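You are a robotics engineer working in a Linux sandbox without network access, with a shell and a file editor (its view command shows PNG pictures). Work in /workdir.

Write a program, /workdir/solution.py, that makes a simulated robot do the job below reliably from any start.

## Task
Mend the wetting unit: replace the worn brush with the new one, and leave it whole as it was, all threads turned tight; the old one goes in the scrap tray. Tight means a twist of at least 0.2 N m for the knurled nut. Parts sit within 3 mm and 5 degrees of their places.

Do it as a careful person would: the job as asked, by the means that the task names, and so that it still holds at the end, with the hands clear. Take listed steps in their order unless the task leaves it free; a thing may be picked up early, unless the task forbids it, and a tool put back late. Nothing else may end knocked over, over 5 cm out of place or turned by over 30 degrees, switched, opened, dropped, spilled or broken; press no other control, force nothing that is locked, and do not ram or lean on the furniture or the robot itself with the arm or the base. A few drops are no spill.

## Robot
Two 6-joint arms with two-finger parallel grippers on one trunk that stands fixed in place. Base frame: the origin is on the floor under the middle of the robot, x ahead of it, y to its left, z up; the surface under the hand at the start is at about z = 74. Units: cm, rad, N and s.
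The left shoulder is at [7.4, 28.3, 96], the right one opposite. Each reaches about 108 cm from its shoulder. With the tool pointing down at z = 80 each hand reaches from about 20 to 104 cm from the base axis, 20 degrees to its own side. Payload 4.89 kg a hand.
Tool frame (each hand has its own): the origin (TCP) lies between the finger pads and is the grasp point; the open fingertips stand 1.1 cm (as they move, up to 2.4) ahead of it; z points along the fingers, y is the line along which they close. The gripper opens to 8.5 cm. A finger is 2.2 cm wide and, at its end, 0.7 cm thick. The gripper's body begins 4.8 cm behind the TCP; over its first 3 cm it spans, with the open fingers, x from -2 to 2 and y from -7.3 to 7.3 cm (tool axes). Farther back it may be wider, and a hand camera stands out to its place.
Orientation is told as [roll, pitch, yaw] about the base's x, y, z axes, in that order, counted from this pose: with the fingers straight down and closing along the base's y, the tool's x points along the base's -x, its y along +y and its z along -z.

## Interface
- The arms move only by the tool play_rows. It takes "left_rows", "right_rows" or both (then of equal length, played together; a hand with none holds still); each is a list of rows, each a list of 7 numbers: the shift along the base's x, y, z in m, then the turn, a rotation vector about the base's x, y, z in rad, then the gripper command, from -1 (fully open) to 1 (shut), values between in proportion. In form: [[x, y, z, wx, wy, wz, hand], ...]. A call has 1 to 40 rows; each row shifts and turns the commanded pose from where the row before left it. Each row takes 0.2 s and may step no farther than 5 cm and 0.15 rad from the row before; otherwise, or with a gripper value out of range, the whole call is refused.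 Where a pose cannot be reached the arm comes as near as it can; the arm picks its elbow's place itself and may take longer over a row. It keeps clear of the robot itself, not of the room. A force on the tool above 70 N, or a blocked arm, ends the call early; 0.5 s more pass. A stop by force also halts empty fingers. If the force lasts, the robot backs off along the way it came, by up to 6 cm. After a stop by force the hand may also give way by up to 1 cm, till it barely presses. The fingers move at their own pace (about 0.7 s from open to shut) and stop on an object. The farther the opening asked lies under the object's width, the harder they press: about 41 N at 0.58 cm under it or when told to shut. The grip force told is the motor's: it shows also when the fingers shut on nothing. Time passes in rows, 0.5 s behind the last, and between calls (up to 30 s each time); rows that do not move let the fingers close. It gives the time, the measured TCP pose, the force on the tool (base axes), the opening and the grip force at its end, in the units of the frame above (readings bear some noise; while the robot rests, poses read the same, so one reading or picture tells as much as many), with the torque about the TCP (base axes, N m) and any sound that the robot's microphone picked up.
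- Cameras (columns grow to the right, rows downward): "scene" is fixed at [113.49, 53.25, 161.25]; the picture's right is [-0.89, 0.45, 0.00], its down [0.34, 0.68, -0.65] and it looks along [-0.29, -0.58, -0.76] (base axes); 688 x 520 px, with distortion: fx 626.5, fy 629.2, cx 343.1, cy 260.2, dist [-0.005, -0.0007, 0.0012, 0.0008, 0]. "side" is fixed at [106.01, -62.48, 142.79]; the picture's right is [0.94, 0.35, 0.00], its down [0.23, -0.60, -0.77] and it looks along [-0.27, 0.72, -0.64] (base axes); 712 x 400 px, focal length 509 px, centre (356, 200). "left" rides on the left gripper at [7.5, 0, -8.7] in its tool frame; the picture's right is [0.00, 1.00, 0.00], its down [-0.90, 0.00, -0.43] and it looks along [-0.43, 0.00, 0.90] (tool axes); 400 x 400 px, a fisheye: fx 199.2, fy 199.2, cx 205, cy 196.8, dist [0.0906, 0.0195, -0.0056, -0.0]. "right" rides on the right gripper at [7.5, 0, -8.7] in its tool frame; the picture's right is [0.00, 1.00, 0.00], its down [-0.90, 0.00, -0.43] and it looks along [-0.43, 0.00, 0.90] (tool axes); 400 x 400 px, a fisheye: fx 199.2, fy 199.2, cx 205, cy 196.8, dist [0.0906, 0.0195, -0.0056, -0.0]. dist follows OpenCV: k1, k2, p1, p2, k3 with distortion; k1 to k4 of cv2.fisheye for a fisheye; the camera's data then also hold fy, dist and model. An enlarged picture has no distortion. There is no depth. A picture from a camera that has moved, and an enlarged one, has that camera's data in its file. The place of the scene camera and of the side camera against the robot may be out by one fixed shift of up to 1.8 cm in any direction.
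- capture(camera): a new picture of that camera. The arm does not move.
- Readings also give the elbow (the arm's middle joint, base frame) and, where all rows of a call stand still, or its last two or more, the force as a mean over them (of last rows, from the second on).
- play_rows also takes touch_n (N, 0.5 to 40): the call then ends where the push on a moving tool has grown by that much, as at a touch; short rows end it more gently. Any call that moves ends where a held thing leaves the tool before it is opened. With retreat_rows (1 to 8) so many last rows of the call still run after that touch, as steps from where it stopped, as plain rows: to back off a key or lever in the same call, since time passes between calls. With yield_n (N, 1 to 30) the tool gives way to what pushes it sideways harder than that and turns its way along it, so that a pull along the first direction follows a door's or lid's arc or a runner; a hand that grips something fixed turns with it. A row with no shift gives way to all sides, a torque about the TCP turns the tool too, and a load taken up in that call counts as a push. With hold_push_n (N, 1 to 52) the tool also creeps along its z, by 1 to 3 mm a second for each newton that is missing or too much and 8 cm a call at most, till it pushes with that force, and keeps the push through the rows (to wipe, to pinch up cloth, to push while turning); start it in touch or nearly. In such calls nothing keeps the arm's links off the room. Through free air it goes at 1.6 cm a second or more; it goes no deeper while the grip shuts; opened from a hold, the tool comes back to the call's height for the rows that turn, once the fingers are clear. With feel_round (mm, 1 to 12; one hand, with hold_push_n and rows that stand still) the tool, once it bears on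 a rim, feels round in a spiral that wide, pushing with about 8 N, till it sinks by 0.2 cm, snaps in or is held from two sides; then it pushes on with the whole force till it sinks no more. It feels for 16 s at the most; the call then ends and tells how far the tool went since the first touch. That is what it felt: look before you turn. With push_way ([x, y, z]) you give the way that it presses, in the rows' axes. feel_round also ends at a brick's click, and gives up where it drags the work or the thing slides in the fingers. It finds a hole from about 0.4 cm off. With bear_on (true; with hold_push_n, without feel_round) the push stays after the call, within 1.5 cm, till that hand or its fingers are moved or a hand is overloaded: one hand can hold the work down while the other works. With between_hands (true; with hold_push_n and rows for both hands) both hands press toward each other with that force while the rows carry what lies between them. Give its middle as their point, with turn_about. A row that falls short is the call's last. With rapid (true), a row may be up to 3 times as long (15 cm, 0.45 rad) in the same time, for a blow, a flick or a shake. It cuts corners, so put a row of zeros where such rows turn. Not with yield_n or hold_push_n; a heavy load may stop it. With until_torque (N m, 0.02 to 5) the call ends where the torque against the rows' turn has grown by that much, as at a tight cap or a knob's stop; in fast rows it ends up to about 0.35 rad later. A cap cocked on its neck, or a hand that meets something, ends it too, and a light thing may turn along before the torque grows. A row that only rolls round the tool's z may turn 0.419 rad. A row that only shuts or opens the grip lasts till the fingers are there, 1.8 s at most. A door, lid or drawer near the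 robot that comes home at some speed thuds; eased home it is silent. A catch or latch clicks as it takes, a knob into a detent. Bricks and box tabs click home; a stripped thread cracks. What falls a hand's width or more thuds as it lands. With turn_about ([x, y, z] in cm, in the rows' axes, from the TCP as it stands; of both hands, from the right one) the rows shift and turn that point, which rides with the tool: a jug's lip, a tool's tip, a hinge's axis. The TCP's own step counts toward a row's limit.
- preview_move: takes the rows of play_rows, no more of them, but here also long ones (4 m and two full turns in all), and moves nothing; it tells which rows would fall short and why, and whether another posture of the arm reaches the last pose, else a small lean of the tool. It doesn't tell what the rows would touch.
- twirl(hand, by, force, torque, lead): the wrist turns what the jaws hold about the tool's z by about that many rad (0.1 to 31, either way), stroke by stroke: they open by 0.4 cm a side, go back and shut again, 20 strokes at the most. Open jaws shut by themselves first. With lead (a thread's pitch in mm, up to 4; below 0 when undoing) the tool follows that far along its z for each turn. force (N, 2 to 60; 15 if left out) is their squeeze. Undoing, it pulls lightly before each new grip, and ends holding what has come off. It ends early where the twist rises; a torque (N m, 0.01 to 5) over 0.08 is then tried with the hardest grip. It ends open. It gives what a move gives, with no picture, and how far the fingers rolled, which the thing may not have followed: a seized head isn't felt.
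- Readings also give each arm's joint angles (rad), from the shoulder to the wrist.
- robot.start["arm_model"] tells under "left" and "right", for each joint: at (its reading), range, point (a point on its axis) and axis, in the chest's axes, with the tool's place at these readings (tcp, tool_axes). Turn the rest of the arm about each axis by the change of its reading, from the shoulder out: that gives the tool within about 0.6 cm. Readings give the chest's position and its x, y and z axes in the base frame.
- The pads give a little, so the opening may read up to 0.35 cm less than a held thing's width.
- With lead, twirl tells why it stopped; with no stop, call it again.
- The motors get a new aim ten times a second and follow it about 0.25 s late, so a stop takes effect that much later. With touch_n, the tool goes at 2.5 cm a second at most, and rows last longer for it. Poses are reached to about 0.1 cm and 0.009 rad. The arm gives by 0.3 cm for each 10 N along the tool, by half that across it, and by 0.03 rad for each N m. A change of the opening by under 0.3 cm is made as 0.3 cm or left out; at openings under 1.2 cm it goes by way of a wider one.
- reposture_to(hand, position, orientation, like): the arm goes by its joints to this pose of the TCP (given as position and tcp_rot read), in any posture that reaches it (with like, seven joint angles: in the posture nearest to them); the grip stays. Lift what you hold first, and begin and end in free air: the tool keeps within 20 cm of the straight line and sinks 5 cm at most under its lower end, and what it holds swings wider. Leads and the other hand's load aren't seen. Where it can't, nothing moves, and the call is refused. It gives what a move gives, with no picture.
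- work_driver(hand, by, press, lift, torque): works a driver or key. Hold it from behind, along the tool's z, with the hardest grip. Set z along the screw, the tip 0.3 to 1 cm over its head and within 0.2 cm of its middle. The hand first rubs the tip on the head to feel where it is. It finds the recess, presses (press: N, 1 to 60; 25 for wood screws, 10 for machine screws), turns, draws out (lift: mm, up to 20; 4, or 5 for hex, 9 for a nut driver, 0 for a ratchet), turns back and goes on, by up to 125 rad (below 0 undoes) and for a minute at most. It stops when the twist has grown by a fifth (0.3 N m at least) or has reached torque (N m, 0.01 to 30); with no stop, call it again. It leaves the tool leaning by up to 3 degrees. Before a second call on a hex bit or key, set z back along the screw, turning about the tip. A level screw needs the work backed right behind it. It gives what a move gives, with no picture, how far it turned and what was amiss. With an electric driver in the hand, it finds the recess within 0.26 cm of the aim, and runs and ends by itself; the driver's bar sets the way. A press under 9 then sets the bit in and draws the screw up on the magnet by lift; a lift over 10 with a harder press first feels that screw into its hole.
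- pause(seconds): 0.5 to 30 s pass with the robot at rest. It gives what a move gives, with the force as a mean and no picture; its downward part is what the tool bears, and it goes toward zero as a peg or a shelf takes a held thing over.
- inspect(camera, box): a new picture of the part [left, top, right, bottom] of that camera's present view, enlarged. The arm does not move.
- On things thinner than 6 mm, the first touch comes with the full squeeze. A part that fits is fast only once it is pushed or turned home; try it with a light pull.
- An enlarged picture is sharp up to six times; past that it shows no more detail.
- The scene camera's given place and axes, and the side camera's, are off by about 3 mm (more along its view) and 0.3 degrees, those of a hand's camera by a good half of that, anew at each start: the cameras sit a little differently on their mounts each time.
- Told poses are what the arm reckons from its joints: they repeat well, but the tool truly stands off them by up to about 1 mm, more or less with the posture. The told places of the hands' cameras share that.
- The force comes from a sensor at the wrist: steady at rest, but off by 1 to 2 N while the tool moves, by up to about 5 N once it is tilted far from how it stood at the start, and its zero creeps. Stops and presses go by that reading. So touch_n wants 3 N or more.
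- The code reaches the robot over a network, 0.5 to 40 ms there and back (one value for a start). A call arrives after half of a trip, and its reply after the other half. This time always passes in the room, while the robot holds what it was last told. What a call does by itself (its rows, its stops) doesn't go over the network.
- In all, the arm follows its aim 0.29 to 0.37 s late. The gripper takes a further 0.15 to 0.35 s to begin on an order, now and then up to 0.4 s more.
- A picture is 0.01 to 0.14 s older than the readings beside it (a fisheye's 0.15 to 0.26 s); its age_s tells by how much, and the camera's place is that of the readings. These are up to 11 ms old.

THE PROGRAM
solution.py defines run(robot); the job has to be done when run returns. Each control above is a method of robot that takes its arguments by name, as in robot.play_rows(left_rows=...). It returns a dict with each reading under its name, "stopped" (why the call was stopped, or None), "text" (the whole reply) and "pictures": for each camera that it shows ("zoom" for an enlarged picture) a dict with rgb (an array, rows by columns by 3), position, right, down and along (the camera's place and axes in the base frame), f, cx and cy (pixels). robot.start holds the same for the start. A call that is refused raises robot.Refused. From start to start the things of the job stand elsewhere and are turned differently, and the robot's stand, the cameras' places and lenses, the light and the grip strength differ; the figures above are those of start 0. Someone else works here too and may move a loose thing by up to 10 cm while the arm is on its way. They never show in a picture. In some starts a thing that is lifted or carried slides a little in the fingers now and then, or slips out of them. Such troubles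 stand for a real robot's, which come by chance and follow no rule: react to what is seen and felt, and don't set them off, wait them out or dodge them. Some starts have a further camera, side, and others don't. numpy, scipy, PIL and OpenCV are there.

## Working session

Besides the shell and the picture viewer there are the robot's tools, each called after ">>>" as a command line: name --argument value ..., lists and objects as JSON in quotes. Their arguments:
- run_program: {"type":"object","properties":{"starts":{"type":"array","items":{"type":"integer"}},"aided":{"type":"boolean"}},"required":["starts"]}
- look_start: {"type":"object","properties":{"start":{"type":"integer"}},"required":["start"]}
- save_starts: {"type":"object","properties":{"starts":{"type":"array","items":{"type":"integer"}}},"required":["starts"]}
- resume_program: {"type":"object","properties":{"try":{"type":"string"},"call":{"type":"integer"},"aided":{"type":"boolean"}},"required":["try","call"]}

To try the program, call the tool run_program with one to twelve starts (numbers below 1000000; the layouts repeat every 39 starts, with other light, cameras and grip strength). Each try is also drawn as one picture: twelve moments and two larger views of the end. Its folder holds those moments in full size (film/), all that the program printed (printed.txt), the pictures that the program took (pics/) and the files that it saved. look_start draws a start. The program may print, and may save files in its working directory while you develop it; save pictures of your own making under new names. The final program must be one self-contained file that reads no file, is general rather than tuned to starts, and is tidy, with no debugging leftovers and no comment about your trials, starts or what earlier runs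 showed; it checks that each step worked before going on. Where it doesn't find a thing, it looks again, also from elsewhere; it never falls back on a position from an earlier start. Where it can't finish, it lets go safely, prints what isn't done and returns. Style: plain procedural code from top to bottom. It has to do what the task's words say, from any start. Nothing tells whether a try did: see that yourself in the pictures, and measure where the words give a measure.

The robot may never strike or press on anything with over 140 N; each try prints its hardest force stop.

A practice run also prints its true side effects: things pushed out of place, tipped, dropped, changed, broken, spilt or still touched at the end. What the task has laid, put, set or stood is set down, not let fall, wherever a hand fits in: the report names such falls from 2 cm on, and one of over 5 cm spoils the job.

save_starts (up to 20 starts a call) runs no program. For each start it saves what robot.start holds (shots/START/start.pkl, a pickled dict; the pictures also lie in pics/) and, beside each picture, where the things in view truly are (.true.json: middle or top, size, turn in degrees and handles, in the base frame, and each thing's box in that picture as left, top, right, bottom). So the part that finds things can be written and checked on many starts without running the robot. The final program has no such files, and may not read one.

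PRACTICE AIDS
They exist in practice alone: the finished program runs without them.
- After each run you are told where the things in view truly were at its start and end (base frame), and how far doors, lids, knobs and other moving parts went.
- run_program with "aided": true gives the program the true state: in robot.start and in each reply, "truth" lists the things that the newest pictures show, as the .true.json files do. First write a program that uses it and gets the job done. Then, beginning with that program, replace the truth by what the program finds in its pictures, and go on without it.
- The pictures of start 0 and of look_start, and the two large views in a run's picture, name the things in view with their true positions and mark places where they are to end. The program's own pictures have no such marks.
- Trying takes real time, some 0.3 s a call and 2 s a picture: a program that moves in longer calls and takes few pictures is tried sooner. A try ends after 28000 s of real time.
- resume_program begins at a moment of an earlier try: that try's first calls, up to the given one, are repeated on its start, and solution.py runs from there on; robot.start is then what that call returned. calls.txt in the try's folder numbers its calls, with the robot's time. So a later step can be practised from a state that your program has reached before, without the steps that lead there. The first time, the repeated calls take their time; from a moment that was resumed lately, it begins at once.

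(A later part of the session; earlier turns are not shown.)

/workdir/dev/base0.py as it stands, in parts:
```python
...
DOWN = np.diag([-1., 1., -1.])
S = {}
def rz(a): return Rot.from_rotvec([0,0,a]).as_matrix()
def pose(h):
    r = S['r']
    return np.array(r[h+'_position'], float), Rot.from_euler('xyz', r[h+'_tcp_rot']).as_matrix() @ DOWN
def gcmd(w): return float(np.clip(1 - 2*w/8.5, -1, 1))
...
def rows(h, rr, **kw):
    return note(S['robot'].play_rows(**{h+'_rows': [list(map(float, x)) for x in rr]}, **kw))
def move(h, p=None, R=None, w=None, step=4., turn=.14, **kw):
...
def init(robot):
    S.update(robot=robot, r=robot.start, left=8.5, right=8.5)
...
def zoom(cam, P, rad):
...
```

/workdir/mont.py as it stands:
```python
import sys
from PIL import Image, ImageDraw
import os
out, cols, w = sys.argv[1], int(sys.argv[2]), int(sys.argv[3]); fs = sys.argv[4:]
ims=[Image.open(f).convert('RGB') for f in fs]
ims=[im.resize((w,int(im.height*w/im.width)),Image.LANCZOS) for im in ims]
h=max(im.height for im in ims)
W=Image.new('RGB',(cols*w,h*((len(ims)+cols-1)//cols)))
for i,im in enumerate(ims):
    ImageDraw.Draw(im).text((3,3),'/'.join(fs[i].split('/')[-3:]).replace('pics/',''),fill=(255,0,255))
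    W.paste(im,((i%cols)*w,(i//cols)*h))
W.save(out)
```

```bash
cd /workdir; head -42 runs/010_start0/printed.txt
```

```text
turn0 435.9 [79.0, -5.79, 81.5] [-0.002, 0.0, -1.575] F [0.1, -0.6, 3.4] M [0.04, 0.03, 0.03] w 2.72 
([79.0, -5.8, 79.4], 91.0, 0) []
pull 436.9 [79.0, -5.79, 81.5] [-0.002, 0.0, -1.576] F [0.5, 0.1, -1.7] M [0.01, -0.02, -0.02] w 2.72 
turn1 446.2 [78.98, -5.77, 81.3] [-0.004, 0.004, -1.576] F [0.0, -0.1, 3.0] M [0.0, -0.03, 0.02] w 2.72 
([79.0, -5.8, 79.4], -89.0, 0) []
pull 447.2 [78.98, -5.77, 81.3] [-0.004, 0.004, -1.574] F [0.3, -0.1, -1.6] M [0.03, -0.06, -0.01] w 2.72 
turn10 521.0 [79.01, -5.81, 80.91] [-0.004, -0.001, -1.576] F [3.2, -1.0, 0.5] M [0.0, 0.0, 0.03] w 2.72 
([79.0, -5.8, 78.9], 90.0, 0) []
turn11 529.2 [79.01, -5.75, 80.83] [-0.007, 0.005, -1.576] F [3.2, 2.8, 1.1] M [0.03, 0.01, 0.1] w 2.72 
([79.0, -5.8, 78.9], -90.0, 0) []
turn12 536.4 [79.0, -5.76, 80.81] [-0.004, -0.002, 1.321] F [-0.8, 0.4, 0.6] M [0.13, -0.1, -0.06] w 2.65 ): the torque grew by the amount asked; th
([79.0, -5.8, 78.9], -90.0, 0) ['stopped in row 3 (right hand): the torque grew by the amount asked; the commanded pose is now the measured one']
1.295 0.09 -92.0 []; 1.255 0.1 -94.0 []; 1.215 0.12 -96.0 []; 1.176 0.13 -98.0 []; 1.133 0.13 -101.0 []; 1.1 0.2 -103.0 []; 1.061 0.21 -105.0 []; 1.023 0.28 -107.0 []; 0.983 0.3 -108.0 []; 0.943 0.34 -110.0 []; 0.906 0.38 -112.0 []; 0.864 0.42 -113.0 []; 0.827 0.47 -115.0 []; 0.785 0.5 -117.0 []; 0.746 0.51 -118.0 []; 0.709 0.5 -119.0 []; 0.665 0.37 -119.0 []; 0.621 0.38 -119.0 []; 0.586 0.35 -120.0 []; 0.539 0.28 -120.0 []; 0.503 0.26 -120.0 []; 0.463 0.24 -120.0 []; 0.423 0.2 -120.0 []; 0.377 0.16 -120.0 []; 0.332 0.05 -120.0 []; 0.298 0.16 -120.0 []; 0.262 0.27 -120.0 []; 0.227 0.39 -121.0 []; 0.19 0.49 -121.0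 []; 0.149 0.48 -121.0 []; 
0 0.0002 [78.92, -5.62, 85.01] [-0.003, 0.002, -1.567] [0.297, 0.906, 0.0, 1.002, 1.906, 1.567, 1.864]
0 0.0002 [78.98, -5.68, 84.98] [-0.003, 0.002, -1.567] [0.295, 0.908, 0.0, 1.0, 1.904, 1.567, 1.862]
0 0.0002 [78.98, -5.68, 85.0] [-0.003, 0.002, -1.567] [0.295, 0.908, 0.0, 1.0, 1.904, 1.567, 1.862]
0 0.0002 [78.98, -5.68, 84.99] [-0.003, 0.002, -1.567] [0.295, 0.908, 0.0, 1.0, 1.904, 1.567, 1.862]
0 0.0002 [78.98, -5.68, 85.0] [-0.003, 0.002, -1.567] [0.295, 0.908, 0.0, 1.0, 1.904, 1.567, 1.862]
0 0.0002 [78.98, -5.68, 85.0] [-0.003, 0.002, -1.567] [0.295, 0.908, 0.0, 1.0, 1.904, 1.567, 1.862]
0 0.0002 [79.17, -5.61, 84.97] [-0.003, 0.002, -1.567] [0.295, 0.911, 0.0, 0.991, 1.901, 1.567, 1.862]
0 0.0002 [79.17, -5.61, 84.99] [-0.003, 0.002, -1.567] [0.295, 0.911, 0.0, 0.993, 1.901, 1.567, 1.862]
0 0.0002 [79.17, -5.61, 84.98] [-0.003, 0.002, -1.567] [0.295, 0.911, 0.0, 0.991, 1.901, 1.567, 1.862]
0 0.0002 [79.17, -5.61, 84.98] [-0.003, 0.002, -1.567] [0.295, 0.911, 0.0, 0.993, 1.901, 1.567, 1.862]
0 -0.0002 [79.17, -5.61, 84.98] [-0.003, 0.002, -1.567] [0.295, 0.911, 0.0, 0.991, 1.901, 1.567, 1.862]
0 -0.0002 [79.17, -5.61, 84.98] [-0.003, 0.002, -1.567] [0.295, 0.911, 0.0, 0.993, 1.901, 1.567, 1.862]
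0 -0.0002 [79.17, -5.61, 84.98] [-0.003, 0.002, -1.567] [0.295, 0.911, 0.0, 0.993, 1.901, 1.567, 1.862]
0 -0.0002 [79.17, -5.61, 84.98] [-0.003, 0.002, -1.567] [0.295, 0.911, 0.0, 0.993, 1.901, 1.567, 1.862]
0 -0.0002 [78.99, -5.68, 85.01] [-0.003, 0.002, -1.567] [0.295, 0.908, 0.0, 1.0, 1.904, 1.567, 1.862]
0 -0.0002 [78.99, -5.67, 85.0] [-0.003, 0.002, -1.567] [0.295, 0.908, 0.0, 1.0, 1.904, 1.567, 1.862]
0 -0.0002 [78.99, -5.67, 85.0] [-0.003, 0.002, -1.567] [0.295, 0.908, 0.0, 1.0, 1.904, 1.567, 1.862]
0 -0.0002 [78.99, -5.67, 85.0] [-0.003, 0.002, -1.567] [0.295, 0.908, 0.0, 1.0, 1.904, 1.567, 1.862]
0 -0.0002 [78.99, -5.68, 85.0] [-0.003, 0.002, -1.567] [0.295, 0.908, 0.0, 1.0, 1.904, 1.567, 1.862]
0 -0.0002 [78.99, -5.67, 85.0] [-0.003, 0.002, -1.567] [0.295, 0.908, 0.0, 1.0, 1.904, 1.567, 1.862]
2 -0.0004 [78.98, -5.67, 84.98] [-0.003, 0.002, -1.567] [0.295, 0.908, 0.0, 1.0, 1.904, 1.567, 1.862]
2 -0.0004 [78.9, -5.63, 84.93] [-0.003, 0.002, -1.567] [0.297, 0.908, 0.0, 1.004, 1.908, 1.567, 1.864]
2 -0.0004 [78.9, -5.63, 84.92] [-0.003, 0.002, -1.567] [0.297, 0.908, 0.0, 1.004, 1.908, 1.567, 1.864]
2 -0.0004 [78.94, -5.64, 84.8] [-0.003, 0.002, -1.567] [0.297, 0.908, 0.0, 1.004, 1.909, 1.567, 1.864]
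2 -0.0004 [78.94, -5.64, 84.8] [-0.003, 0.002, -1.567] [0.297, 0.908, 0.0, 1.004, 1.909, 1.567, 1.864]
2 -0.0004 [78.94, -5.64, 84.8] [-0.003, 0.002, -1.567] [0.297, 0.908, 0.0, 1.004, 1.909, 1.567, 1.864]
2 -0.0004 [78.91, -5.64, 84.68] [-0.003, 0.002, -1.567] [0.297, 0.909, 0.0, 1.005, 1.911, 1.567, 1.864]
2 -0.0004 [78.91, -5.64, 84.69] [-0.003, 0.002, -1.567] [0.297, 0.909, 0.0, 1.005, 1.911, 1.567, 1.864]
2 -0.0004 [78.92, -5.63, 84.6] [-0.003, 0.002, -1.567] [0.297, 0.909, 0.0, 1.005, 1.913, 1.567, 1.864]
```

```bash
cd /workdir; cat > dev/util.py <<'EOF'
import json, glob, pickle, numpy as np, cv2
from PIL import Image
def load(f):
    d=json.load(open(f.replace('.png','.json')))
    for k in ('position','right','down','along'): d[k]=np.array(d[k],float)
    d['rgb']=np.array(Image.open(f).convert('RGB')); return d
def start(s): return pickle.load(open(f'/workdir/shots/{s}/start.pkl','rb'))
def truth(s):
    th={}
    for f in glob.glob(f'/workdir/shots/{s}/pics/*.true.json'):
        for t in json.load(open(f))['things']:
            th[t['name']]=(np.array(t.get('centre') or t.get('top')),t['yaw'])
    return th
def proj(pic,P):
    d=P-pic['position']; z=d@pic['along']
    return np.stack([pic['cx']+pic['f']*(d@pic['right'])/z, pic['cy']+pic.get('fy',pic['f'])*(d@pic['down'])/z],-1)
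def rect(pic,o,u,v,su,sv,res):
    a,b=np.meshgrid(np.arange(-su,su,res),np.arange(-sv,sv,res))
    uv=proj(pic,np.array(o)+a[...,None]*np.array(u)+b[...,None]*np.array(v)).astype(np.float32)
    return cv2.remap(pic['rgb'],uv[...,0],uv[...,1],cv2.INTER_LINEAR)
EOF
python3 - <<'EOF'
import sys; sys.path.insert(0,'/workdir/dev')
from util import *
ims=[]
for s in range(20):
    th=truth(s)
    if 'leaflet' not in th or s==11: continue
    c,y=th['leaflet']; y=np.radians(y); u=np.array([np.cos(y),np.sin(y),0]); n=np.array([np.sin(y),-np.cos(y),0])
    v=n*.451+np.array([0,0,-.892])
    for cam in ('scene','side'):
        ims.append(rect(start(s)['pictures'][cam],c+n*2.95,u,v,25,18,.1).astype(float))
a=np.median(ims[0::2],0); b=np.median(ims[1::2],0)
top=np.hstack([a,b,ims[4]]).astype(np.uint8)
def grid(im,res,su,sv):
    im=im.copy()
    for k in range(-int(su),int(su)+1):
        for j in range(-int(sv),int(sv)+1):
            cv2.circle(im,(int(round((k+su)/res)),int(round((j+sv)/res))),1,(255,0,0) if k and j else (0,0,255),-1)
    return im
R='/workdir/runs/007_start0/pics/'
p1=grid(rect(load(R+'153_zoom.png'),[79,-28,75],[0,1,0],[1,0,0],11.25,6,.03),.03,11.25,6)
p2=grid(rect(load(R+'179_zoom.png'),[79,0,76.0],[0,1,0],[1,0,0],11.25,6,.03),.03,11.25,6)
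Image.fromarray(np.vstack([top,np.hstack([p1,p2])])).save('/workdir/pics/m.png')
def tri(obs):
    A=np.zeros((3,3));b=np.zeros(3)
    for f,(u,v) in obs:
        p=load(R+f); d=p['along']+p['right']*(u-p['cx'])/p['f']+p['down']*(v-p['cy'])/p['f']; d/=np.linalg.norm(d); M=np.eye(3)-np.outer(d,d); A+=M; b+=M@p['position']
    return np.linalg.solve(A,b).round(2)
print('rim corner', tri([('157_zoom.png',(80,45)),('176_zoom.png',(68,11)),('143_zoom.png',(76,68))]), tri([('157_zoom.png',(320,45)),('176_zoom.png',(329,12)),('143_zoom.png',(321,68))]))
print('nipple', tri([('157_zoom.png',(51,105)),('176_zoom.png',(39,99)),('143_zoom.png',(55,126))]))
print('post', tri([('157_zoom.png',(169,83)),('176_zoom.png',(164,54))]),tri([('157_zoom.png',(232,83)),('176_zoom.png',(233,54))]))
print('stud', tri([('157_zoom.png',(200,119)),('176_zoom.png',(198,64)),('136_zoom.png',(200,300))]))
print('tab', tri([('143_zoom.png',(174,17)),('133_zoom.png',(178,-8))]))
EOF
```

```text
rim corner [73.9   8.37 76.78] [84.15  8.34 76.81]
nipple [71.97  5.93 76.01]
post [77.68  6.87 77.5 ] [80.38  6.86 77.52]
stud [79.02  5.7  79.89]
tab [77.94 10.47 75.09]
```

View /workdir/pics/m.png

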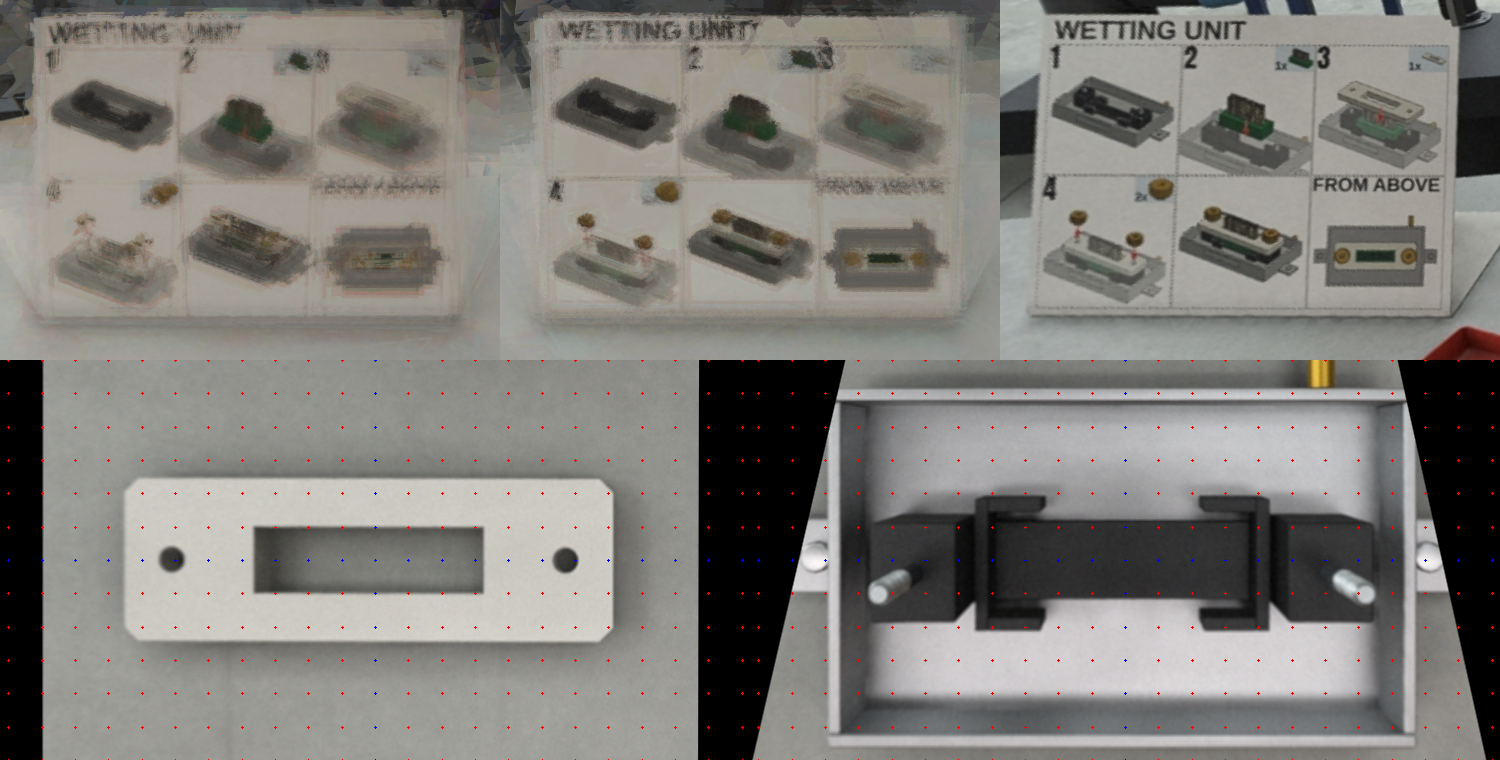

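```bash
cd /workdir; cat dev/base0.py > solution.py; cat >> solution.py <<'EOF'
def still(h): rows(h,[[0]*6+[gcmd(S[h])]]*2)
def run(robot):
    init(robot)
    for h,s in (('left',1),('right',-1)):
        p,_=pose(h); move(h,[p[0],p[1],112]); move(h,[55,42*s,112]); still(h)
        S['pic'+h]=robot.capture(camera=h)['pictures'][h]
        robot.inspect(camera=h, box=[85,220,155,290]); robot.inspect(camera=h, box=[255,220,325,290])
    robot.capture(camera='scene')
    if 'side' in robot.start['pictures']: robot.capture(camera='side')
    x,y,_=truth('clamp plate')[0]['centre']
    move(h,[min(x,77),y,110])
    for a,z in ((0,94),(-np.pi/2,85.5),(0,85.5),(np.pi/2,85.5)):
        move(h,[x,y,z],rz(a)@DOWN); still(h)
        for k in (-1,1): zoom(h,[x,y+5.8*k,79.4],2.3)
EOF
```

```text
(no output)
```

>>> run_program --starts '[0,6,9,15,47,51]' --aided true

```text
start 0: the program ran to its end; ended at 28 s after 31 calls; force stops 0; side effects: none; picture: runs/011_start0/film.png
truly, at the start (base frame, cm): new brush middle [93.3, -18.3, 76.3], turned 49.0 degrees; clamp plate middle [79.0, 0.0, 77.5], turned 90.0 degrees; knurled nut middle [79.0, -5.8, 78.9], turned 90.0 degrees; knurled nut middle [79.0, 5.8, 78.9], turned 90.0 degrees; worn brush middle [79.0, 0.0, 77.5], turned 90.0 degrees; scrap tray top [93.2, 18.6, 74.4], turned 69.0 degrees; leaflet middle [49.7, -7.6, 87.3], turned 89.0 degrees; scrap tray middle [93.2, 18.6, 75.5], turned 69.0 degrees
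truly, at the end (base frame, cm): new brush middle [93.3, -18.3, 76.3], turned 49.0 degrees; clamp plate middle [79.0, 0.0, 77.5], turned 90.0 degrees; knurled nut middle [79.0, -5.8, 78.9], turned 90.0 degrees; knurled nut middle [79.0, 5.8, 78.9], turned 90.0 degrees; worn brush middle [79.0, 0.0, 77.5], turned 90.0 degrees; scrap tray top [93.2, 18.6, 74.4], turned 69.0 degrees; scrap tray middle [93.2, 18.6, 75.5], turned 69.0 degrees; leaflet middle [49.7, -7.6, 87.3], turned 89.0 degrees

start 6: the program ran to its end; ended at 27 s after 31 calls; force stops 0; side effects: none; picture: runs/011_start6/film.png
truly, at the start (base frame, cm): new brush middle [74.1, -26.8, 76.3], turned 100.0 degrees; clamp plate middle [79.0, -10.0, 77.5], turned 90.0 degrees; knurled nut middle [79.0, -15.8, 78.9], turned 90.0 degrees; knurled nut middle [79.0, -4.2, 78.9], turned 90.0 degrees; worn brush middle [79.0, -10.0, 77.5], turned 90.0 degrees; scrap tray top [77.7, 8.0, 74.4], turned 90.0 degrees; leaflet middle [56.0, 0.2, 87.3], turned 96.0 degrees; scrap tray middle [77.7, 8.0, 75.5], turned 90.0 degrees
truly, at the end (base frame, cm): new brush middle [74.1, -26.8, 76.3], turned 100.0 degrees; clamp plate middle [79.0, -10.0, 77.5], turned 90.0 degrees; knurled nut middle [79.0, -15.8, 78.9], turned 90.0 degrees; knurled nut middle [79.0, -4.2, 78.9], turned 90.0 degrees; worn brush middle [79.0, -10.0, 77.5], turned 90.0 degrees; scrap tray top [77.7, 8.0, 74.4], turned 90.0 degrees; scrap tray middle [77.7, 8.0, 75.5], turned 90.0 degrees; leaflet middle [56.0, 0.2, 87.3], turned 96.0 degrees

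start 9: the program ran to its end; ended at 28 s after 31 calls; force stops 0; side effects: none; picture: runs/011_start9/film.png
truly, at the start (base frame, cm): new brush middle [73.0, -29.1, 76.3], turned -26.0 degrees; clamp plate middle [69.0, -15.0, 77.5], turned 90.0 degrees; knurled nut middle [69.0, -20.8, 78.9], turned 90.0 degrees; knurled nut middle [69.0, -9.2, 78.9], turned 90.0 degrees; worn brush middle [69.0, -15.0, 77.5], turned 90.0 degrees; scrap tray top [82.0, 6.9, 74.4], turned 103.0 degrees; leaflet middle [46.1, -9.8, 87.3], turned 89.0 degrees; scrap tray middle [82.0, 6.9, 75.5], turned 103.0 degrees
truly, at the end (base frame, cm): new brush middle [73.0, -29.1, 76.3], turned -26.0 degrees; clamp plate middle [69.0, -15.0, 77.5], turned 90.0 degrees; knurled nut middle [69.0, -20.8, 78.9], turned 90.0 degrees; knurled nut middle [69.0, -9.2, 78.9], turned 90.0 degrees; worn brush middle [69.0, -15.0, 77.5], turned 90.0 degrees; scrap tray top [82.0, 6.9, 74.4], turned 103.0 degrees; leaflet middle [46.1, -9.8, 87.3], turned 89.0 degrees; scrap tray middle [82.0, 6.9, 75.5], turned 103.0 degrees

start 15: the program ran to its end; ended at 27 s after 31 calls; force stops 0; side effects: none; picture: runs/011_start15/film.png
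truly, at the start (base frame, cm): new brush middle [74.6, -23.9, 76.3], turned 131.0 degrees; clamp plate middle [69.0, -10.0, 77.5], turned 90.0 degrees; knurled nut middle [69.0, -15.8, 78.9], turned 90.0 degrees; knurled nut middle [69.0, -4.2, 78.9], turned 90.0 degrees; worn brush middle [69.0, -10.0, 77.5], turned 90.0 degrees; scrap tray top [65.7, 14.1, 74.4], turned 114.0 degrees; scrap tray middle [65.7, 14.1, 75.5], turned 114.0 degrees; leaflet middle [40.8, 0.7, 87.3], turned 82.0 degrees
truly, at the end (base frame, cm): new brush middle [74.6, -23.9, 76.3], turned 131.0 degrees; clamp plate middle [69.0, -10.0, 77.5], turned 90.0 degrees; knurled nut middle [69.0, -15.8, 78.9], turned 90.0 degrees; knurled nut middle [69.0, -4.2, 78.9], turned 90.0 degrees; worn brush middle [69.0, -10.0, 77.5], turned 90.0 degrees; scrap tray top [65.7, 14.1, 74.4], turned 114.0 degrees; scrap tray middle [65.7, 14.1, 75.5], turned 114.0 degrees; leaflet middle [40.8, 0.7, 87.3], turned 82.0 degrees

start 47: the program ran to its end; ended at 28 s after 31 calls; force stops 0; side effects: none; picture: runs/011_start47/film.png
truly, at the start (base frame, cm): new brush middle [64.6, -9.6, 76.3], turned 102.0 degrees; clamp plate middle [74.0, 0.0, 77.5], turned 90.0 degrees; knurled nut middle [74.0, -5.8, 78.9], turned 90.0 degrees; knurled nut middle [74.0, 5.8, 78.9], turned 90.0 degrees; worn brush middle [74.0, 0.0, 77.5], turned 90.0 degrees; scrap tray top [80.9, 29.1, 74.4], turned 117.0 degrees; scrap tray middle [80.9, 29.1, 75.5], turned 117.0 degrees; leaflet middle [43.8, 3.1, 87.3], turned 106.0 degrees
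truly, at the end (base frame, cm): new brush middle [64.6, -9.6, 76.3], turned 102.0 degrees; clamp plate middle [74.0, 0.0, 77.5], turned 90.0 degrees; knurled nut middle [74.0, -5.8, 78.9], turned 90.0 degrees; knurled nut middle [74.0, 5.8, 78.9], turned 90.0 degrees; worn brush middle [74.0, 0.0, 77.5], turned 90.0 degrees; scrap tray top [80.9, 29.1, 74.4], turned 117.0 degrees; leaflet middle [43.8, 3.1, 87.3], turned 106.0 degrees; scrap tray middle [80.9, 29.1, 75.5], turned 117.0 degrees

start 51: the program ran to its end; ended at 28 s after 31 calls; force stops 0; side effects: none; picture: runs/011_start51/film.png
truly, at the start (base frame, cm): new brush middle [79.3, -3.1, 76.3], turned 102.0 degrees; clamp plate middle [69.0, -10.0, 77.5], turned 90.0 degrees; knurled nut middle [69.0, -15.8, 78.9], turned 90.0 degrees; knurled nut middle [69.0, -4.2, 78.9], turned 90.0 degrees; worn brush middle [69.0, -10.0, 77.5], turned 90.0 degrees; scrap tray top [62.8, 15.7, 74.4], turned 57.0 degrees; scrap tray middle [62.8, 15.7, 75.5], turned 57.0 degrees; leaflet middle [37.8, 0.3, 87.3], turned 82.0 degrees
truly, at the end (base frame, cm): new brush middle [79.3, -3.1, 76.3], turned 102.0 degrees; clamp plate middle [69.0, -10.0, 77.5], turned 90.0 degrees; knurled nut middle [69.0, -15.8, 78.9], turned 90.0 degrees; knurled nut middle [69.0, -4.2, 78.9], turned 90.0 degrees; worn brush middle [69.0, -10.0, 77.5], turned 90.0 degrees; scrap tray top [62.8, 15.7, 74.4], turned 57.0 degrees; scrap tray middle [62.8, 15.7, 75.5], turned 57.0 degrees; leaflet middle [37.8, 0.3, 87.3], turned 82.0 degrees
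```

```bash
cd /workdir; ls runs/011_start0/pics/*.png | xargs -n1 basename | tr '\n' ' '; L=""; for s in 6 15 9 47; do F=($(ls runs/011_start$s/pics/*.png | grep -v 000_)); L="$L ${F[3]} ${F[4]} ${F[6]} ${F[10]} ${F[11]}"; done; python3 mont.py pics/m.png 5 320 $L
```

```text
000_left.png 000_right.png 000_scene.png 000_side.png 004_left.png 005_zoom.png 006_zoom.png 011_right.png 012_zoom.png 013_zoom.png 014_scene.png 015_side.png 020_zoom.png 021_zoom.png 025_zoom.png 026_zoom.png 029_zoom.png 030_zoom.png 034_zoom.png 035_zoom.png 
```

View /workdir/pics/m.png

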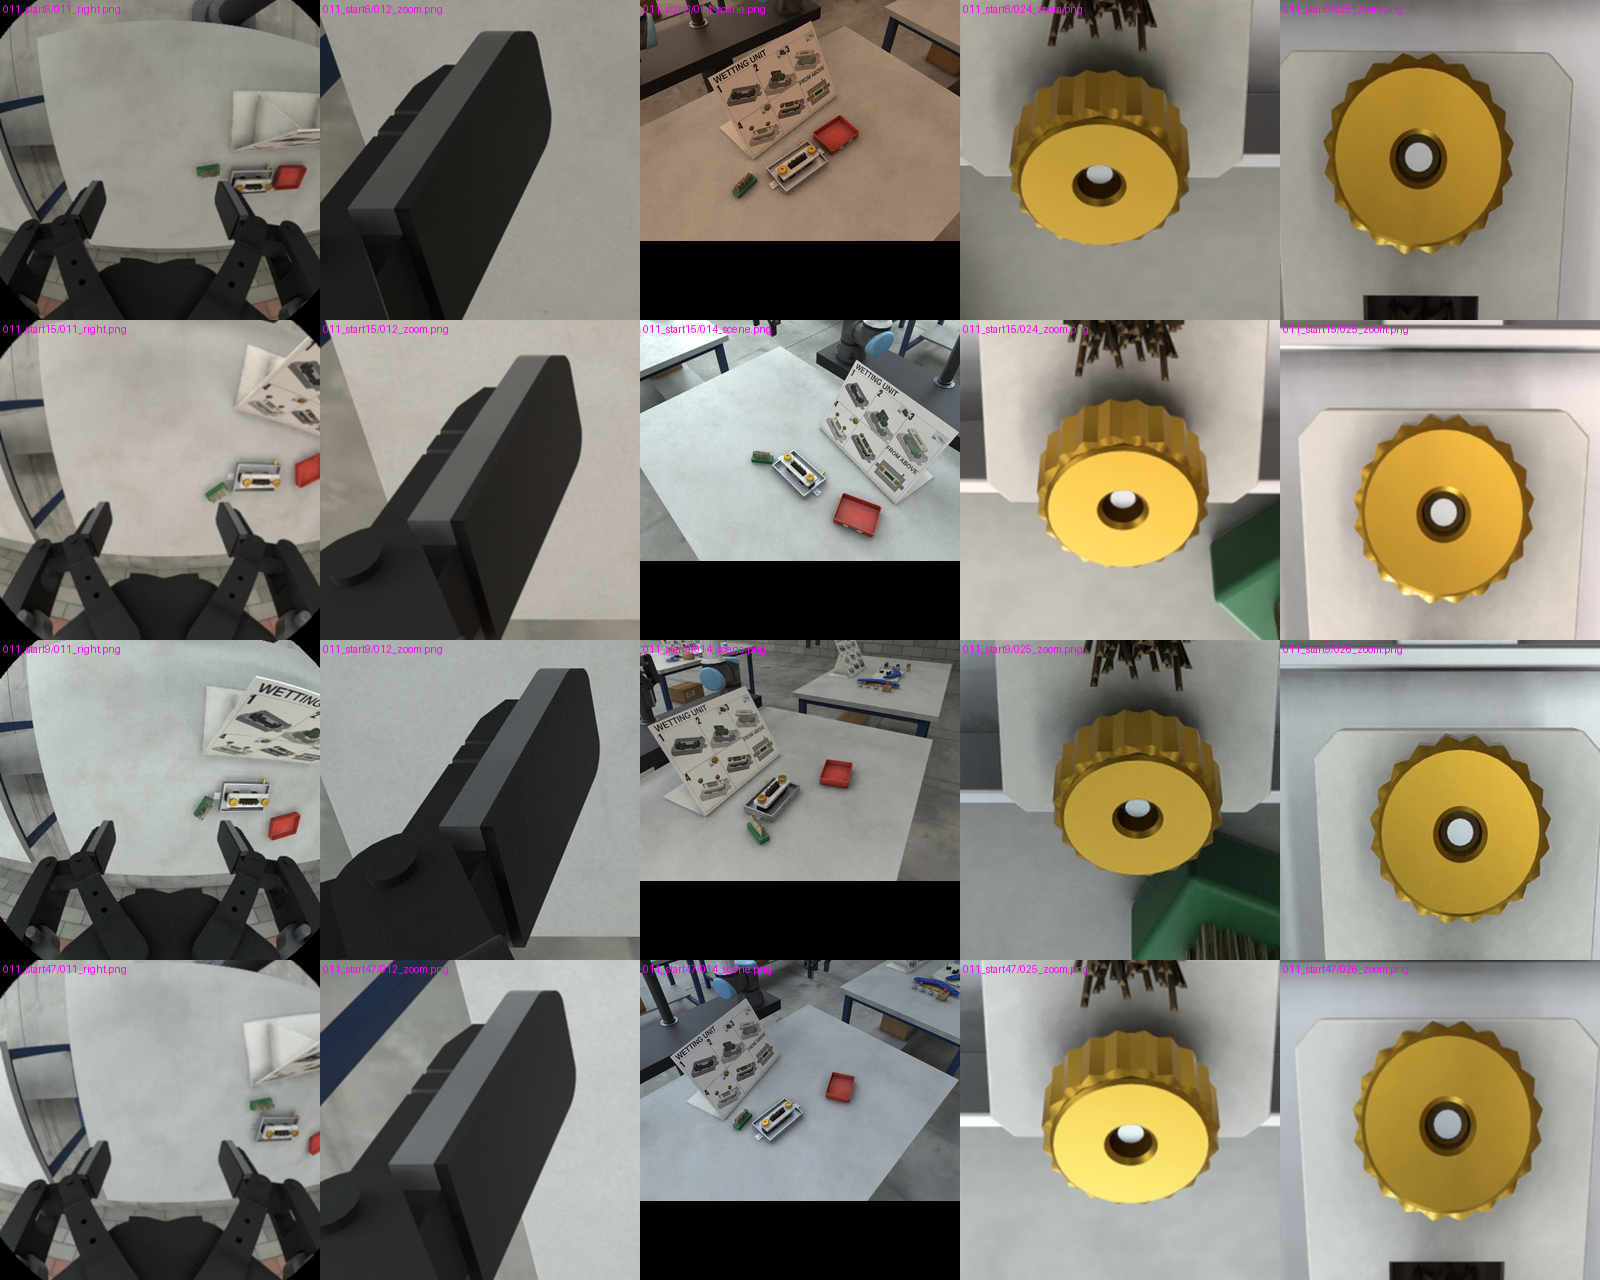

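```bash
cd /workdir; cat > dev/p1_shapes.py <<'EOF'
"""Mend the wetting unit: nuts off, plate off, change the brush, plate on, nuts tight.

Lengths are in cm. A pose is a 4 x 4 matrix. A part's x runs along its length and its z is
up when it stands as it should; its origin is the middle of the body that gets gripped.
"""
import cv2
import numpy as np
from scipy.spatial import cKDTree
from scipy.spatial.transform import Rotation

# ---------------------------------------------------------------------------- sizes

STUD = 5.8                     # from the unit's middle to each stud
STUD_TOP = 5.4                 # heights are above the table
PLATE_TOP = 4.0
SEAT_FLOOR = 1.2
TRAY_FLOOR = 0.4
PITCH = 0.1
THREAD = 0.62                  # how far a nut travels from loose to tight
TWIST = 0.36                   # N m that the nuts are turned to
TWIST_ENOUGH = 0.26

KIND = {'nut 1': 'nut', 'nut 2': 'nut', 'plate': 'plate', 'worn brush': 'brush',
        'new brush': 'brush', 'tray': 'tray', 'leaflet': 'leaflet', 'unit': 'unit'}
NUTS = ('nut 1', 'nut 2')
END = {'nut 1': -1, 'nut 2': 1}
HALF = {'nut': (1.36, 1.36, 0.55), 'plate': (7.2, 2.4, 0.5), 'brush': (3.9, 1.5, 0.9)}
FOOT = {'nut': 1.15, 'plate': 0.5, 'brush': 0.9, 'tray': 1.5}
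RADIUS = {'nut': 1.7, 'plate': 7.6, 'brush': 4.6, 'tray': 8.2}

SIDE = {'right': -1, 'left': 1}
DOWN = np.diag([-1.0, 1.0, -1.0, 1.0])
BINS = 16
RANDOM = np.random.default_rng(0)

link = {}       # the robot and its newest readings
cameras = {}    # each camera's lens, white and measured offset
hands = {}      # each hand's commanded pose, opening and load
places = {}     # the pose of each thing as last seen
unit_for = {}   # the unit's pose as each hand sees it


# ---------------------------------------------------------------------------- poses

def shift(x=0.0, y=0.0, z=0.0):
    pose = np.eye(4)
    pose[:3, 3] = x, y, z
    return pose


def turn(x=0.0, y=0.0, z=0.0):
    pose = np.eye(4)
    pose[:3, :3] = cv2.Rodrigues(np.array([x, y, z], float))[0]
    return pose


def level(x, y, z, yaw):
    return shift(x, y, z) @ turn(z=yaw)


def carried(pose, points):
    return np.asarray(points, float) @ pose[:3, :3].T + pose[:3, 3]


def yaw_of(pose):
    return np.arctan2(pose[1, 0], pose[0, 0])


def tilt_of(pose):
    return np.arccos(np.clip(pose[2, 2], -1, 1))


def apart(a, b):
    return np.linalg.norm(a[:3, 3] - b[:3, 3])


def turn_between(a, b):
    return Rotation.from_matrix(b[:3, :3] @ a[:3, :3].T).as_rotvec()


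def wrapped(angle, period=2 * np.pi):
    return (angle + period / 2) % period - period / 2


def table_z():
    return places['unit'][2, 3] if 'unit' in places else 74.0


# ---------------------------------------------------------------------------- how things look
# A mark is a point, a tangent with the face on its left, that face's normal, and the normal
# of the face next to it. It shows when the first face looks at the camera and the other doesn't.

UP, NONE = np.array([0.0, 0.0, 1.0]), np.zeros(3)


def line_marks(corners, face, other=NONE, step=0.35):
    marks = []
    for a, b in zip(np.array(corners[:-1], float), np.array(corners[1:], float)):
        count = max(1, round(np.linalg.norm(b - a) / step))
        marks += [[a + (b - a) * (i + 0.5) / count, b - a, face, other] for i in range(count)]
    return marks


def ring_marks(radius, z, count, face=UP, x=0.0, way=1):
    return [[(x + radius * np.cos(a), radius * np.sin(a), z), (-way * np.sin(a), way * np.cos(a), 0), face, NONE]
            for a in (np.arange(count) + 0.25) * 2 * np.pi / count]


def cut_rectangle(x, y, cut):
    return [(x, cut - y), (x, y - cut), (x - cut, y), (cut - x, y), (-x, y - cut), (-x, cut - y),
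            (cut - x, -y), (x - cut, -y)]


def prism_marks(outline, low, high, step):
    """The silhouette of an upright prism with a counter-clockwise outline."""
    outline = np.array(outline, float)
    edges = np.roll(outline, -1, 0) - outline
    normals = np.column_stack([edges[:, 1], -edges[:, 0], 0 * edges[:, 0]])
    marks = []
    for i, (a, b) in enumerate(zip(outline, outline + edges)):
        for ends, face, other in (([(*a, high), (*b, high)], UP, normals[i]),
                                  ([(*a, low), (*b, low)], normals[i], -UP),
                                  ([(*a, high), (*a, low)], normals[i], normals[i - 1])):
            marks += line_marks(ends, face, other, step) + line_marks(ends[::-1], other, face, step)
    return marks


def nut_looks(x=0.0):
    knurl = [(x + 1.32 * np.cos(a), 1.32 * np.sin(a)) for a in np.arange(16) * np.pi / 8]
    return [('gold', 0.4, prism_marks(knurl, -0.5, 0.45, 0.5)),
            ('crease', 0.6, ring_marks(1.16, 0.55, 48, x=x) + ring_marks(0.39, 0.55, 24, x=x))]


def plate_looks():
    rim = [(*corner, 0.5) for corner in cut_rectangle(7.2, 2.4, 0.4)]
    slot = [(3.38 * x, 0.97 * y, 0.5) for x, y in ((1, 1), (1, -1), (-1, -1), (-1, 1), (1, 1))]
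    holes = ring_marks(0.38, 0.5, 12, x=STUD, way=-1) + ring_marks(0.38, 0.5, 12, x=-STUD, way=-1)
    return [('light', 0.5, line_marks(rim + rim[:1], UP, step=0.6)),
            ('light', 0.3, line_marks(slot, UP, step=0.5)), ('light', 0.2, holes)]


def brush_looks(colour):
    tufts = [[(x, 0, z), UP, NONE, NONE] for x in np.linspace(-2.5, 2.5, 5) for z in (2.2, 3.4)]
    return [(colour, 0.8, prism_marks(cut_rectangle(3.88, 1.48, 0.05), -0.88, 0.88, 0.5)),
            ('bristles', 0.2, tufts)]


def fingertip_looks():
    """The outline of the open fingers' pads, in the tool's frame."""
    pad = np.array([(1.1, 5.0, -0.2), (1.1, 5.0, 1.1), (1.1, 4.27, 1.1), (-1.1, 4.27, 1.1), (-1.1, 4.27, -1.5)])
    return [('light', 1.0, line_marks(pad[::-1], NONE, step=0.1) + line_marks(pad * [1, -1, 1], NONE, step=0.1))]


LOOKS = {'nut 1': nut_looks(), 'nut 2': nut_looks(), 'plate': plate_looks(),
         'both nuts': [(a[0], a[1], a[2] + b[2]) for a, b in zip(nut_looks(-STUD), nut_looks(STUD))],
         'new brush': brush_looks('green'), 'worn brush': brush_looks('brown'),
         'tray': [('red', 1.0, prism_marks(cut_rectangle(6.5, 5.0, 0.4), -1.5, 1.5, 1.0))],
         'fingertips': fingertip_looks()}
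LOOKS = {name: [(channel, weight, np.array(marks, np.float32)) for channel, weight, marks in looks]
         for name, looks in LOOKS.items()}
EOF
cat > dev/p2_vision.py <<'EOF'


# ---------------------------------------------------------------------------- reading pictures

def axes_of(picture):
    return np.array([picture['right'], picture['down'], picture['along']], float)


def fisheye_radius(picture, angle):
    return angle * np.polyval([*picture['dist'][::-1], 1.0], angle ** 2)


def project(picture, points):
    local = (np.asarray(points, float) - picture['position']) @ axes_of(picture).T
    x, y, z = np.moveaxis(local, -1, 0)
    if picture.get('model') == 'fisheye':
        radius = np.hypot(x, y) + 1e-9
        scale = fisheye_radius(picture, np.minimum(np.arctan2(radius, z), 1.5)) / radius
    else:
        scale = 1 / np.maximum(z, 0.1)
    return np.stack([picture['cx'] + picture['f'] * x * scale,
                     picture['cy'] + picture.get('fy', picture['f']) * y * scale], -1)


def on_plane(picture, pixel, z):
    """Where the ray through a pixel meets the level plane at height z."""
    x = (pixel[0] - picture['cx']) / picture['f']
    y = (pixel[1] - picture['cy']) / picture.get('fy', picture['f'])
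    ahead = 1.0
    if picture.get('model') == 'fisheye':
        angles = np.linspace(0, 1.5, 200)
        radius = np.hypot(x, y) + 1e-9
        ahead = radius / np.tan(np.interp(radius, fisheye_radius(picture, angles), angles))
    ray = np.array([x, y, ahead]) @ axes_of(picture)
    return picture['position'] + ray * (z - picture['position'][2]) / min(ray[2], -0.01)


def balanced(picture, blur):
    """The picture's colours with the table as white."""
    return cv2.GaussianBlur(picture['rgb'].astype(np.float32), (0, 0), blur) / np.float32(picture['white'])


def colour_mask(picture, colour):
    red, green, blue = cv2.split(balanced(picture, 0.9))
    if colour == 'green':
        return green > 1.25 * red + 0.03
    if colour == 'red':
        return (red > 1.9 * green + 0.03) & (blue > 0.55 * green)
    warm = (green > 0.55 * red) & (green < 1.05 * red) & (blue < 0.8 * red - 0.015)
    gold = warm & (blue < 0.48 * red - 0.05)
    if colour == 'gold':
        return gold
    if colour == 'brown':
        return warm & ~gold & (red < 0.9)
    grey = np.log(balanced(picture, 0.6)[..., 0] + 0.1)
    rough = np.abs(grey - cv2.medianBlur(grey, 5))
    return warm & (cv2.GaussianBlur(rough, (0, 0), 3) > 0.02)


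def distance_maps(picture, channel):
    """For each direction, how far each pixel lies from an edge of the channel that faces that way."""
    if channel in picture:
        return picture[channel]
    if channel == 'bristles':
        layers = [cv2.medianBlur(colour_mask(picture, channel).astype(np.uint8), 7) > 0]
    else:
        if channel in ('light', 'crease'):
            image = balanced(picture, 1.0)[..., :2].mean(2)
        else:
            image = cv2.medianBlur(colour_mask(picture, channel).astype(np.uint8), 5).astype(np.float32)
            image = cv2.GaussianBlur(image, (0, 0), 1.5)
        du, dv = (cv2.Sobel(image, cv2.CV_32F, *way) * 1000 for way in ((1, 0), (0, 1)))
        edges = cv2.Canny(du.astype(np.int16), dv.astype(np.int16), 70, 140, L2gradient=True) > 0
        period = np.pi if channel == 'crease' else 2 * np.pi
        facing = np.arctan2(dv, du)
        layers = [edges & (np.abs(wrapped(facing - k * 2 * np.pi / BINS, period)) < 0.5) for k in range(BINS)]
    picture[channel] = np.vstack([np.minimum(cv2.distanceTransform((~layer).astype(np.uint8), cv2.DIST_L2, 5), 999)
                                  for layer in layers])
    return picture[channel]


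def match(name, pictures, poses, slack, stride=1):
    """How well the thing's marks lie on the pictures' edges at each pose, from 0 to 1."""
    if len(poses) > 2000:
        return np.concatenate([match(name, pictures, poses[i:i + 2000], slack, stride)
                               for i in range(0, len(poses), 2000)])
    total = 0.0
    for channel, weight, marks in LOOKS[name]:
        points, tangents, faces, others = np.moveaxis(marks[::stride], 1, 0)
        hits = counts = 0.0
        for picture in pictures:
            height, width = picture['rgb'].shape[:2]
            rotation = np.float32(axes_of(picture) @ poses[:, :3, :3])
            origin = np.float32((poses[:, :3, 3] - picture['position']) @ axes_of(picture).T)
            eye = -np.einsum('nij,ni->nj', rotation, origin)
            shows = (eye @ faces.T >= (points * faces).sum(1)) & (eye @ others.T <= (points * others).sum(1))
            x, y, z = np.moveaxis(rotation @ points.T + origin[..., None], 1, 0)
            tx, ty, tz = np.moveaxis(rotation @ tangents.T, 1, 0)
            scale = np.float32(picture['f']) / np.maximum(z, 1)
            u, v = np.float32(picture['cx'] - 0.5) + x * scale, np.float32(picture['cy'] - 0.5) + y * scale
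            inside = (u > 0) & (u < width - 1) & (v > 0) & (v < height - 1)
            maps = distance_maps(picture, channel)
            layer = np.rint(np.arctan2(x * tz - tx * z, ty * z - y * tz) * np.float32(BINS / 2 / np.pi))
            v += layer % (len(maps) // height) * height
            off = cv2.remap(maps, u, v, cv2.INTER_LINEAR) / (scale * slack)
            hits = hits + ((shows & inside) / (1 + off * off)).sum(1)
            counts = counts + shows.sum(1) * picture.get('share', 1.0)
        total = total + weight * hits / np.maximum(counts, 0.15 * len(points) * len(pictures))
    return total


def nudged(poses, steps, axes=np.eye(3)):
    """Poses shifted and turned about their own origins by steps that are given in these axes."""
    out = np.broadcast_to(poses, (len(steps), 4, 4)).copy()
    out[:, :3, 3] += steps[:, :3] @ axes.T
    out[:, :3, :3] = Rotation.from_rotvec(steps[:, 3:] @ axes.T).as_matrix() @ out[:, :3, :3]
    return out


def refine(name, pictures, pose, spread, axes=np.eye(3), slack=0.04):
    """The best pose near the given one, and its match; spread says how far off each freedom may be."""
    mean, cover = np.zeros(6), np.diag(np.square(spread) + 1e-12)
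    for i in range(26):
        count = 1000 if i < 2 else 200
        steps = mean + RANDOM.standard_normal((count, 6)) @ np.linalg.cholesky(cover + 1e-14 * np.eye(6)).T
        scores = match(name, pictures, nudged(pose, steps, axes), max(slack, 0.6 * max(spread[:3]) * 0.8 ** i))
        best = steps[np.argsort(-scores)[:20]] - mean
        mean, cover = mean + best.mean(0), 0.35 * cover + 0.65 * best.T @ best / len(best)
    pose = nudged(pose, mean[None], axes)
    return pose[0], match(name, pictures, pose, 2 * slack)[0]
EOF
cat > dev/cal.py <<'EOF'
import sys,time; sys.path.insert(0,'/workdir/dev')
from util import *
from scipy.optimize import least_squares
exec(open('/workdir/dev/p1_shapes.py').read()+open('/workdir/dev/p2_vision.py').read())
U={0:(79,0),6:(79,-10),9:(69,-15),15:(69,-10),47:(74,0),51:(69,-10)}
out={}; profs=[]
for s,(x,y) in U.items():
    F=[load(f) for f in sorted(glob.glob(f'/workdir/runs/011_start{s}/pics/*.png')) if '000_' not in f]
    white=np.median(F[3]['rgb'][100:220,150:250].reshape(-1,3),0)
    obs=[]
    for i,p in enumerate(F[-8:]):
        p['white']=white; t=time.time()
        T,sc=refine('nut 1',[p],shift(x,y+5.8*(2*(i%2)-1),79.15),[.3,.3,.3,0,0,0],slack=.02)
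        c=carried(T,[0,0,.55]); obs.append((axes_of(p),p['position'],axes_of(p)@(c-p['position']),i%2,sc))
        if i in (3,6):
            r=np.arange(0,1.5,.01); a=np.linspace(0,6.28,200)[:,None]
            uv=(project(p,c+np.stack([r*np.cos(a),r*np.sin(a),0*r*a],-1))-.5).astype(np.float32)
            g=cv2.remap(balanced(p,.7)[...,0],uv[...,0],uv[...,1],1); profs.append(np.abs(np.gradient(g,axis=1)).mean(0))
    def res(v):
        o=[]
        for A,pos,c,k,_ in obs:
            n=np.array([x+v[6]+v[9]*(2*k-1),y+v[7]+5.8*(2*k-1),79.7+v[8]])
            q=Rotation.from_rotvec(v[3:6]).apply(A@(n-pos)-v[:3])
            o+=[*((q[:2]/q[2]-c[:2]/c[2])*q[2]/.01),(q[2]-c[2]*(1+v[10]))/.05]
        return np.r_[o,v[2]/.3,v[8]/.03]
    r=least_squares(res,np.zeros(11)); v=r.x
    print(s,'cam',v[:3].round(3),np.degrees(v[3:6]).round(2),'unit',v[6:10].round(3),'scale',v[10].round(4),'res',r.fun[:-2].reshape(-1,3).std(0).round(2),np.round([o[4] for o in obs],2),round(time.time()-t,2))
    out[s]=v
pr=np.mean(profs,0); print([(i/100,round(pr[i],3)) for i in range(1,149) if pr[i]>pr[i-1] and pr[i]>pr[i+1] and pr[i]>.015])
pickle.dump(out,open('/workdir/dev/cal.pkl','wb'))
EOF
python3 dev/cal.py
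```

```text
0 cam [ 0.503 -0.219  0.344] [-0.01  1.53 -3.05] unit [ 0.051 -0.016  0.004  0.344] scale 0.0366 res [0.63 0.74 0.6 ] [0.73 0.73 0.82 0.88 0.84 0.85 0.89 0.8 ] 0.21
6 cam [-0.276 -0.055  0.47 ] [ 0.07 -1.94  3.86] unit [-0.065  0.036  0.003 -0.415] scale 0.0372 res [0.63 0.72 0.5 ] [0.75 0.75 0.84 0.85 0.84 0.84 0.88 0.87] 0.17
9 cam [-0.203 -0.153 -0.432] [ 0.18  0.12 -0.02] unit [-0.013  0.068 -0.004  0.003] scale 0.0332 res [0.48 0.29 0.48] [0.75 0.75 0.82 0.88 0.82 0.84 0.89 0.78] 0.19
15 cam [-0.    -0.258 -0.165] [0.24 0.14 0.42] unit [-0.03   0.013 -0.001 -0.019] scale 0.0324 res [1.56 1.41 0.85] [0.72 0.74 0.78 0.87 0.81 0.83 0.88 0.82] 0.16
47 cam [-0.056 -0.079  0.359] [ 0.16  0.04 -0.2 ] unit [0.084 0.155 0.003 0.001] scale 0.0341 res [0.45 0.76 0.59] [0.71 0.73 0.77 0.83 0.78 0.83 0.88 0.8 ] 0.18
51 cam [-0.321  0.084 -0.103] [ 0.3  -1.21  2.84] unit [ 0.046 -0.021 -0.001 -0.318] scale 0.0345 res [1.01 0.61 0.49] [0.74 0.75 0.81 0.86 0.82 0.84 0.88 0.81] 0.18
[(0.17, np.float32(0.096)), (0.21, np.float32(0.095)), (0.32, np.float32(0.097)), (0.4, np.float32(0.137)), (1.16, np.float32(0.119)), (1.21, np.float32(0.037)), (1.29, np.float32(0.028))]
```

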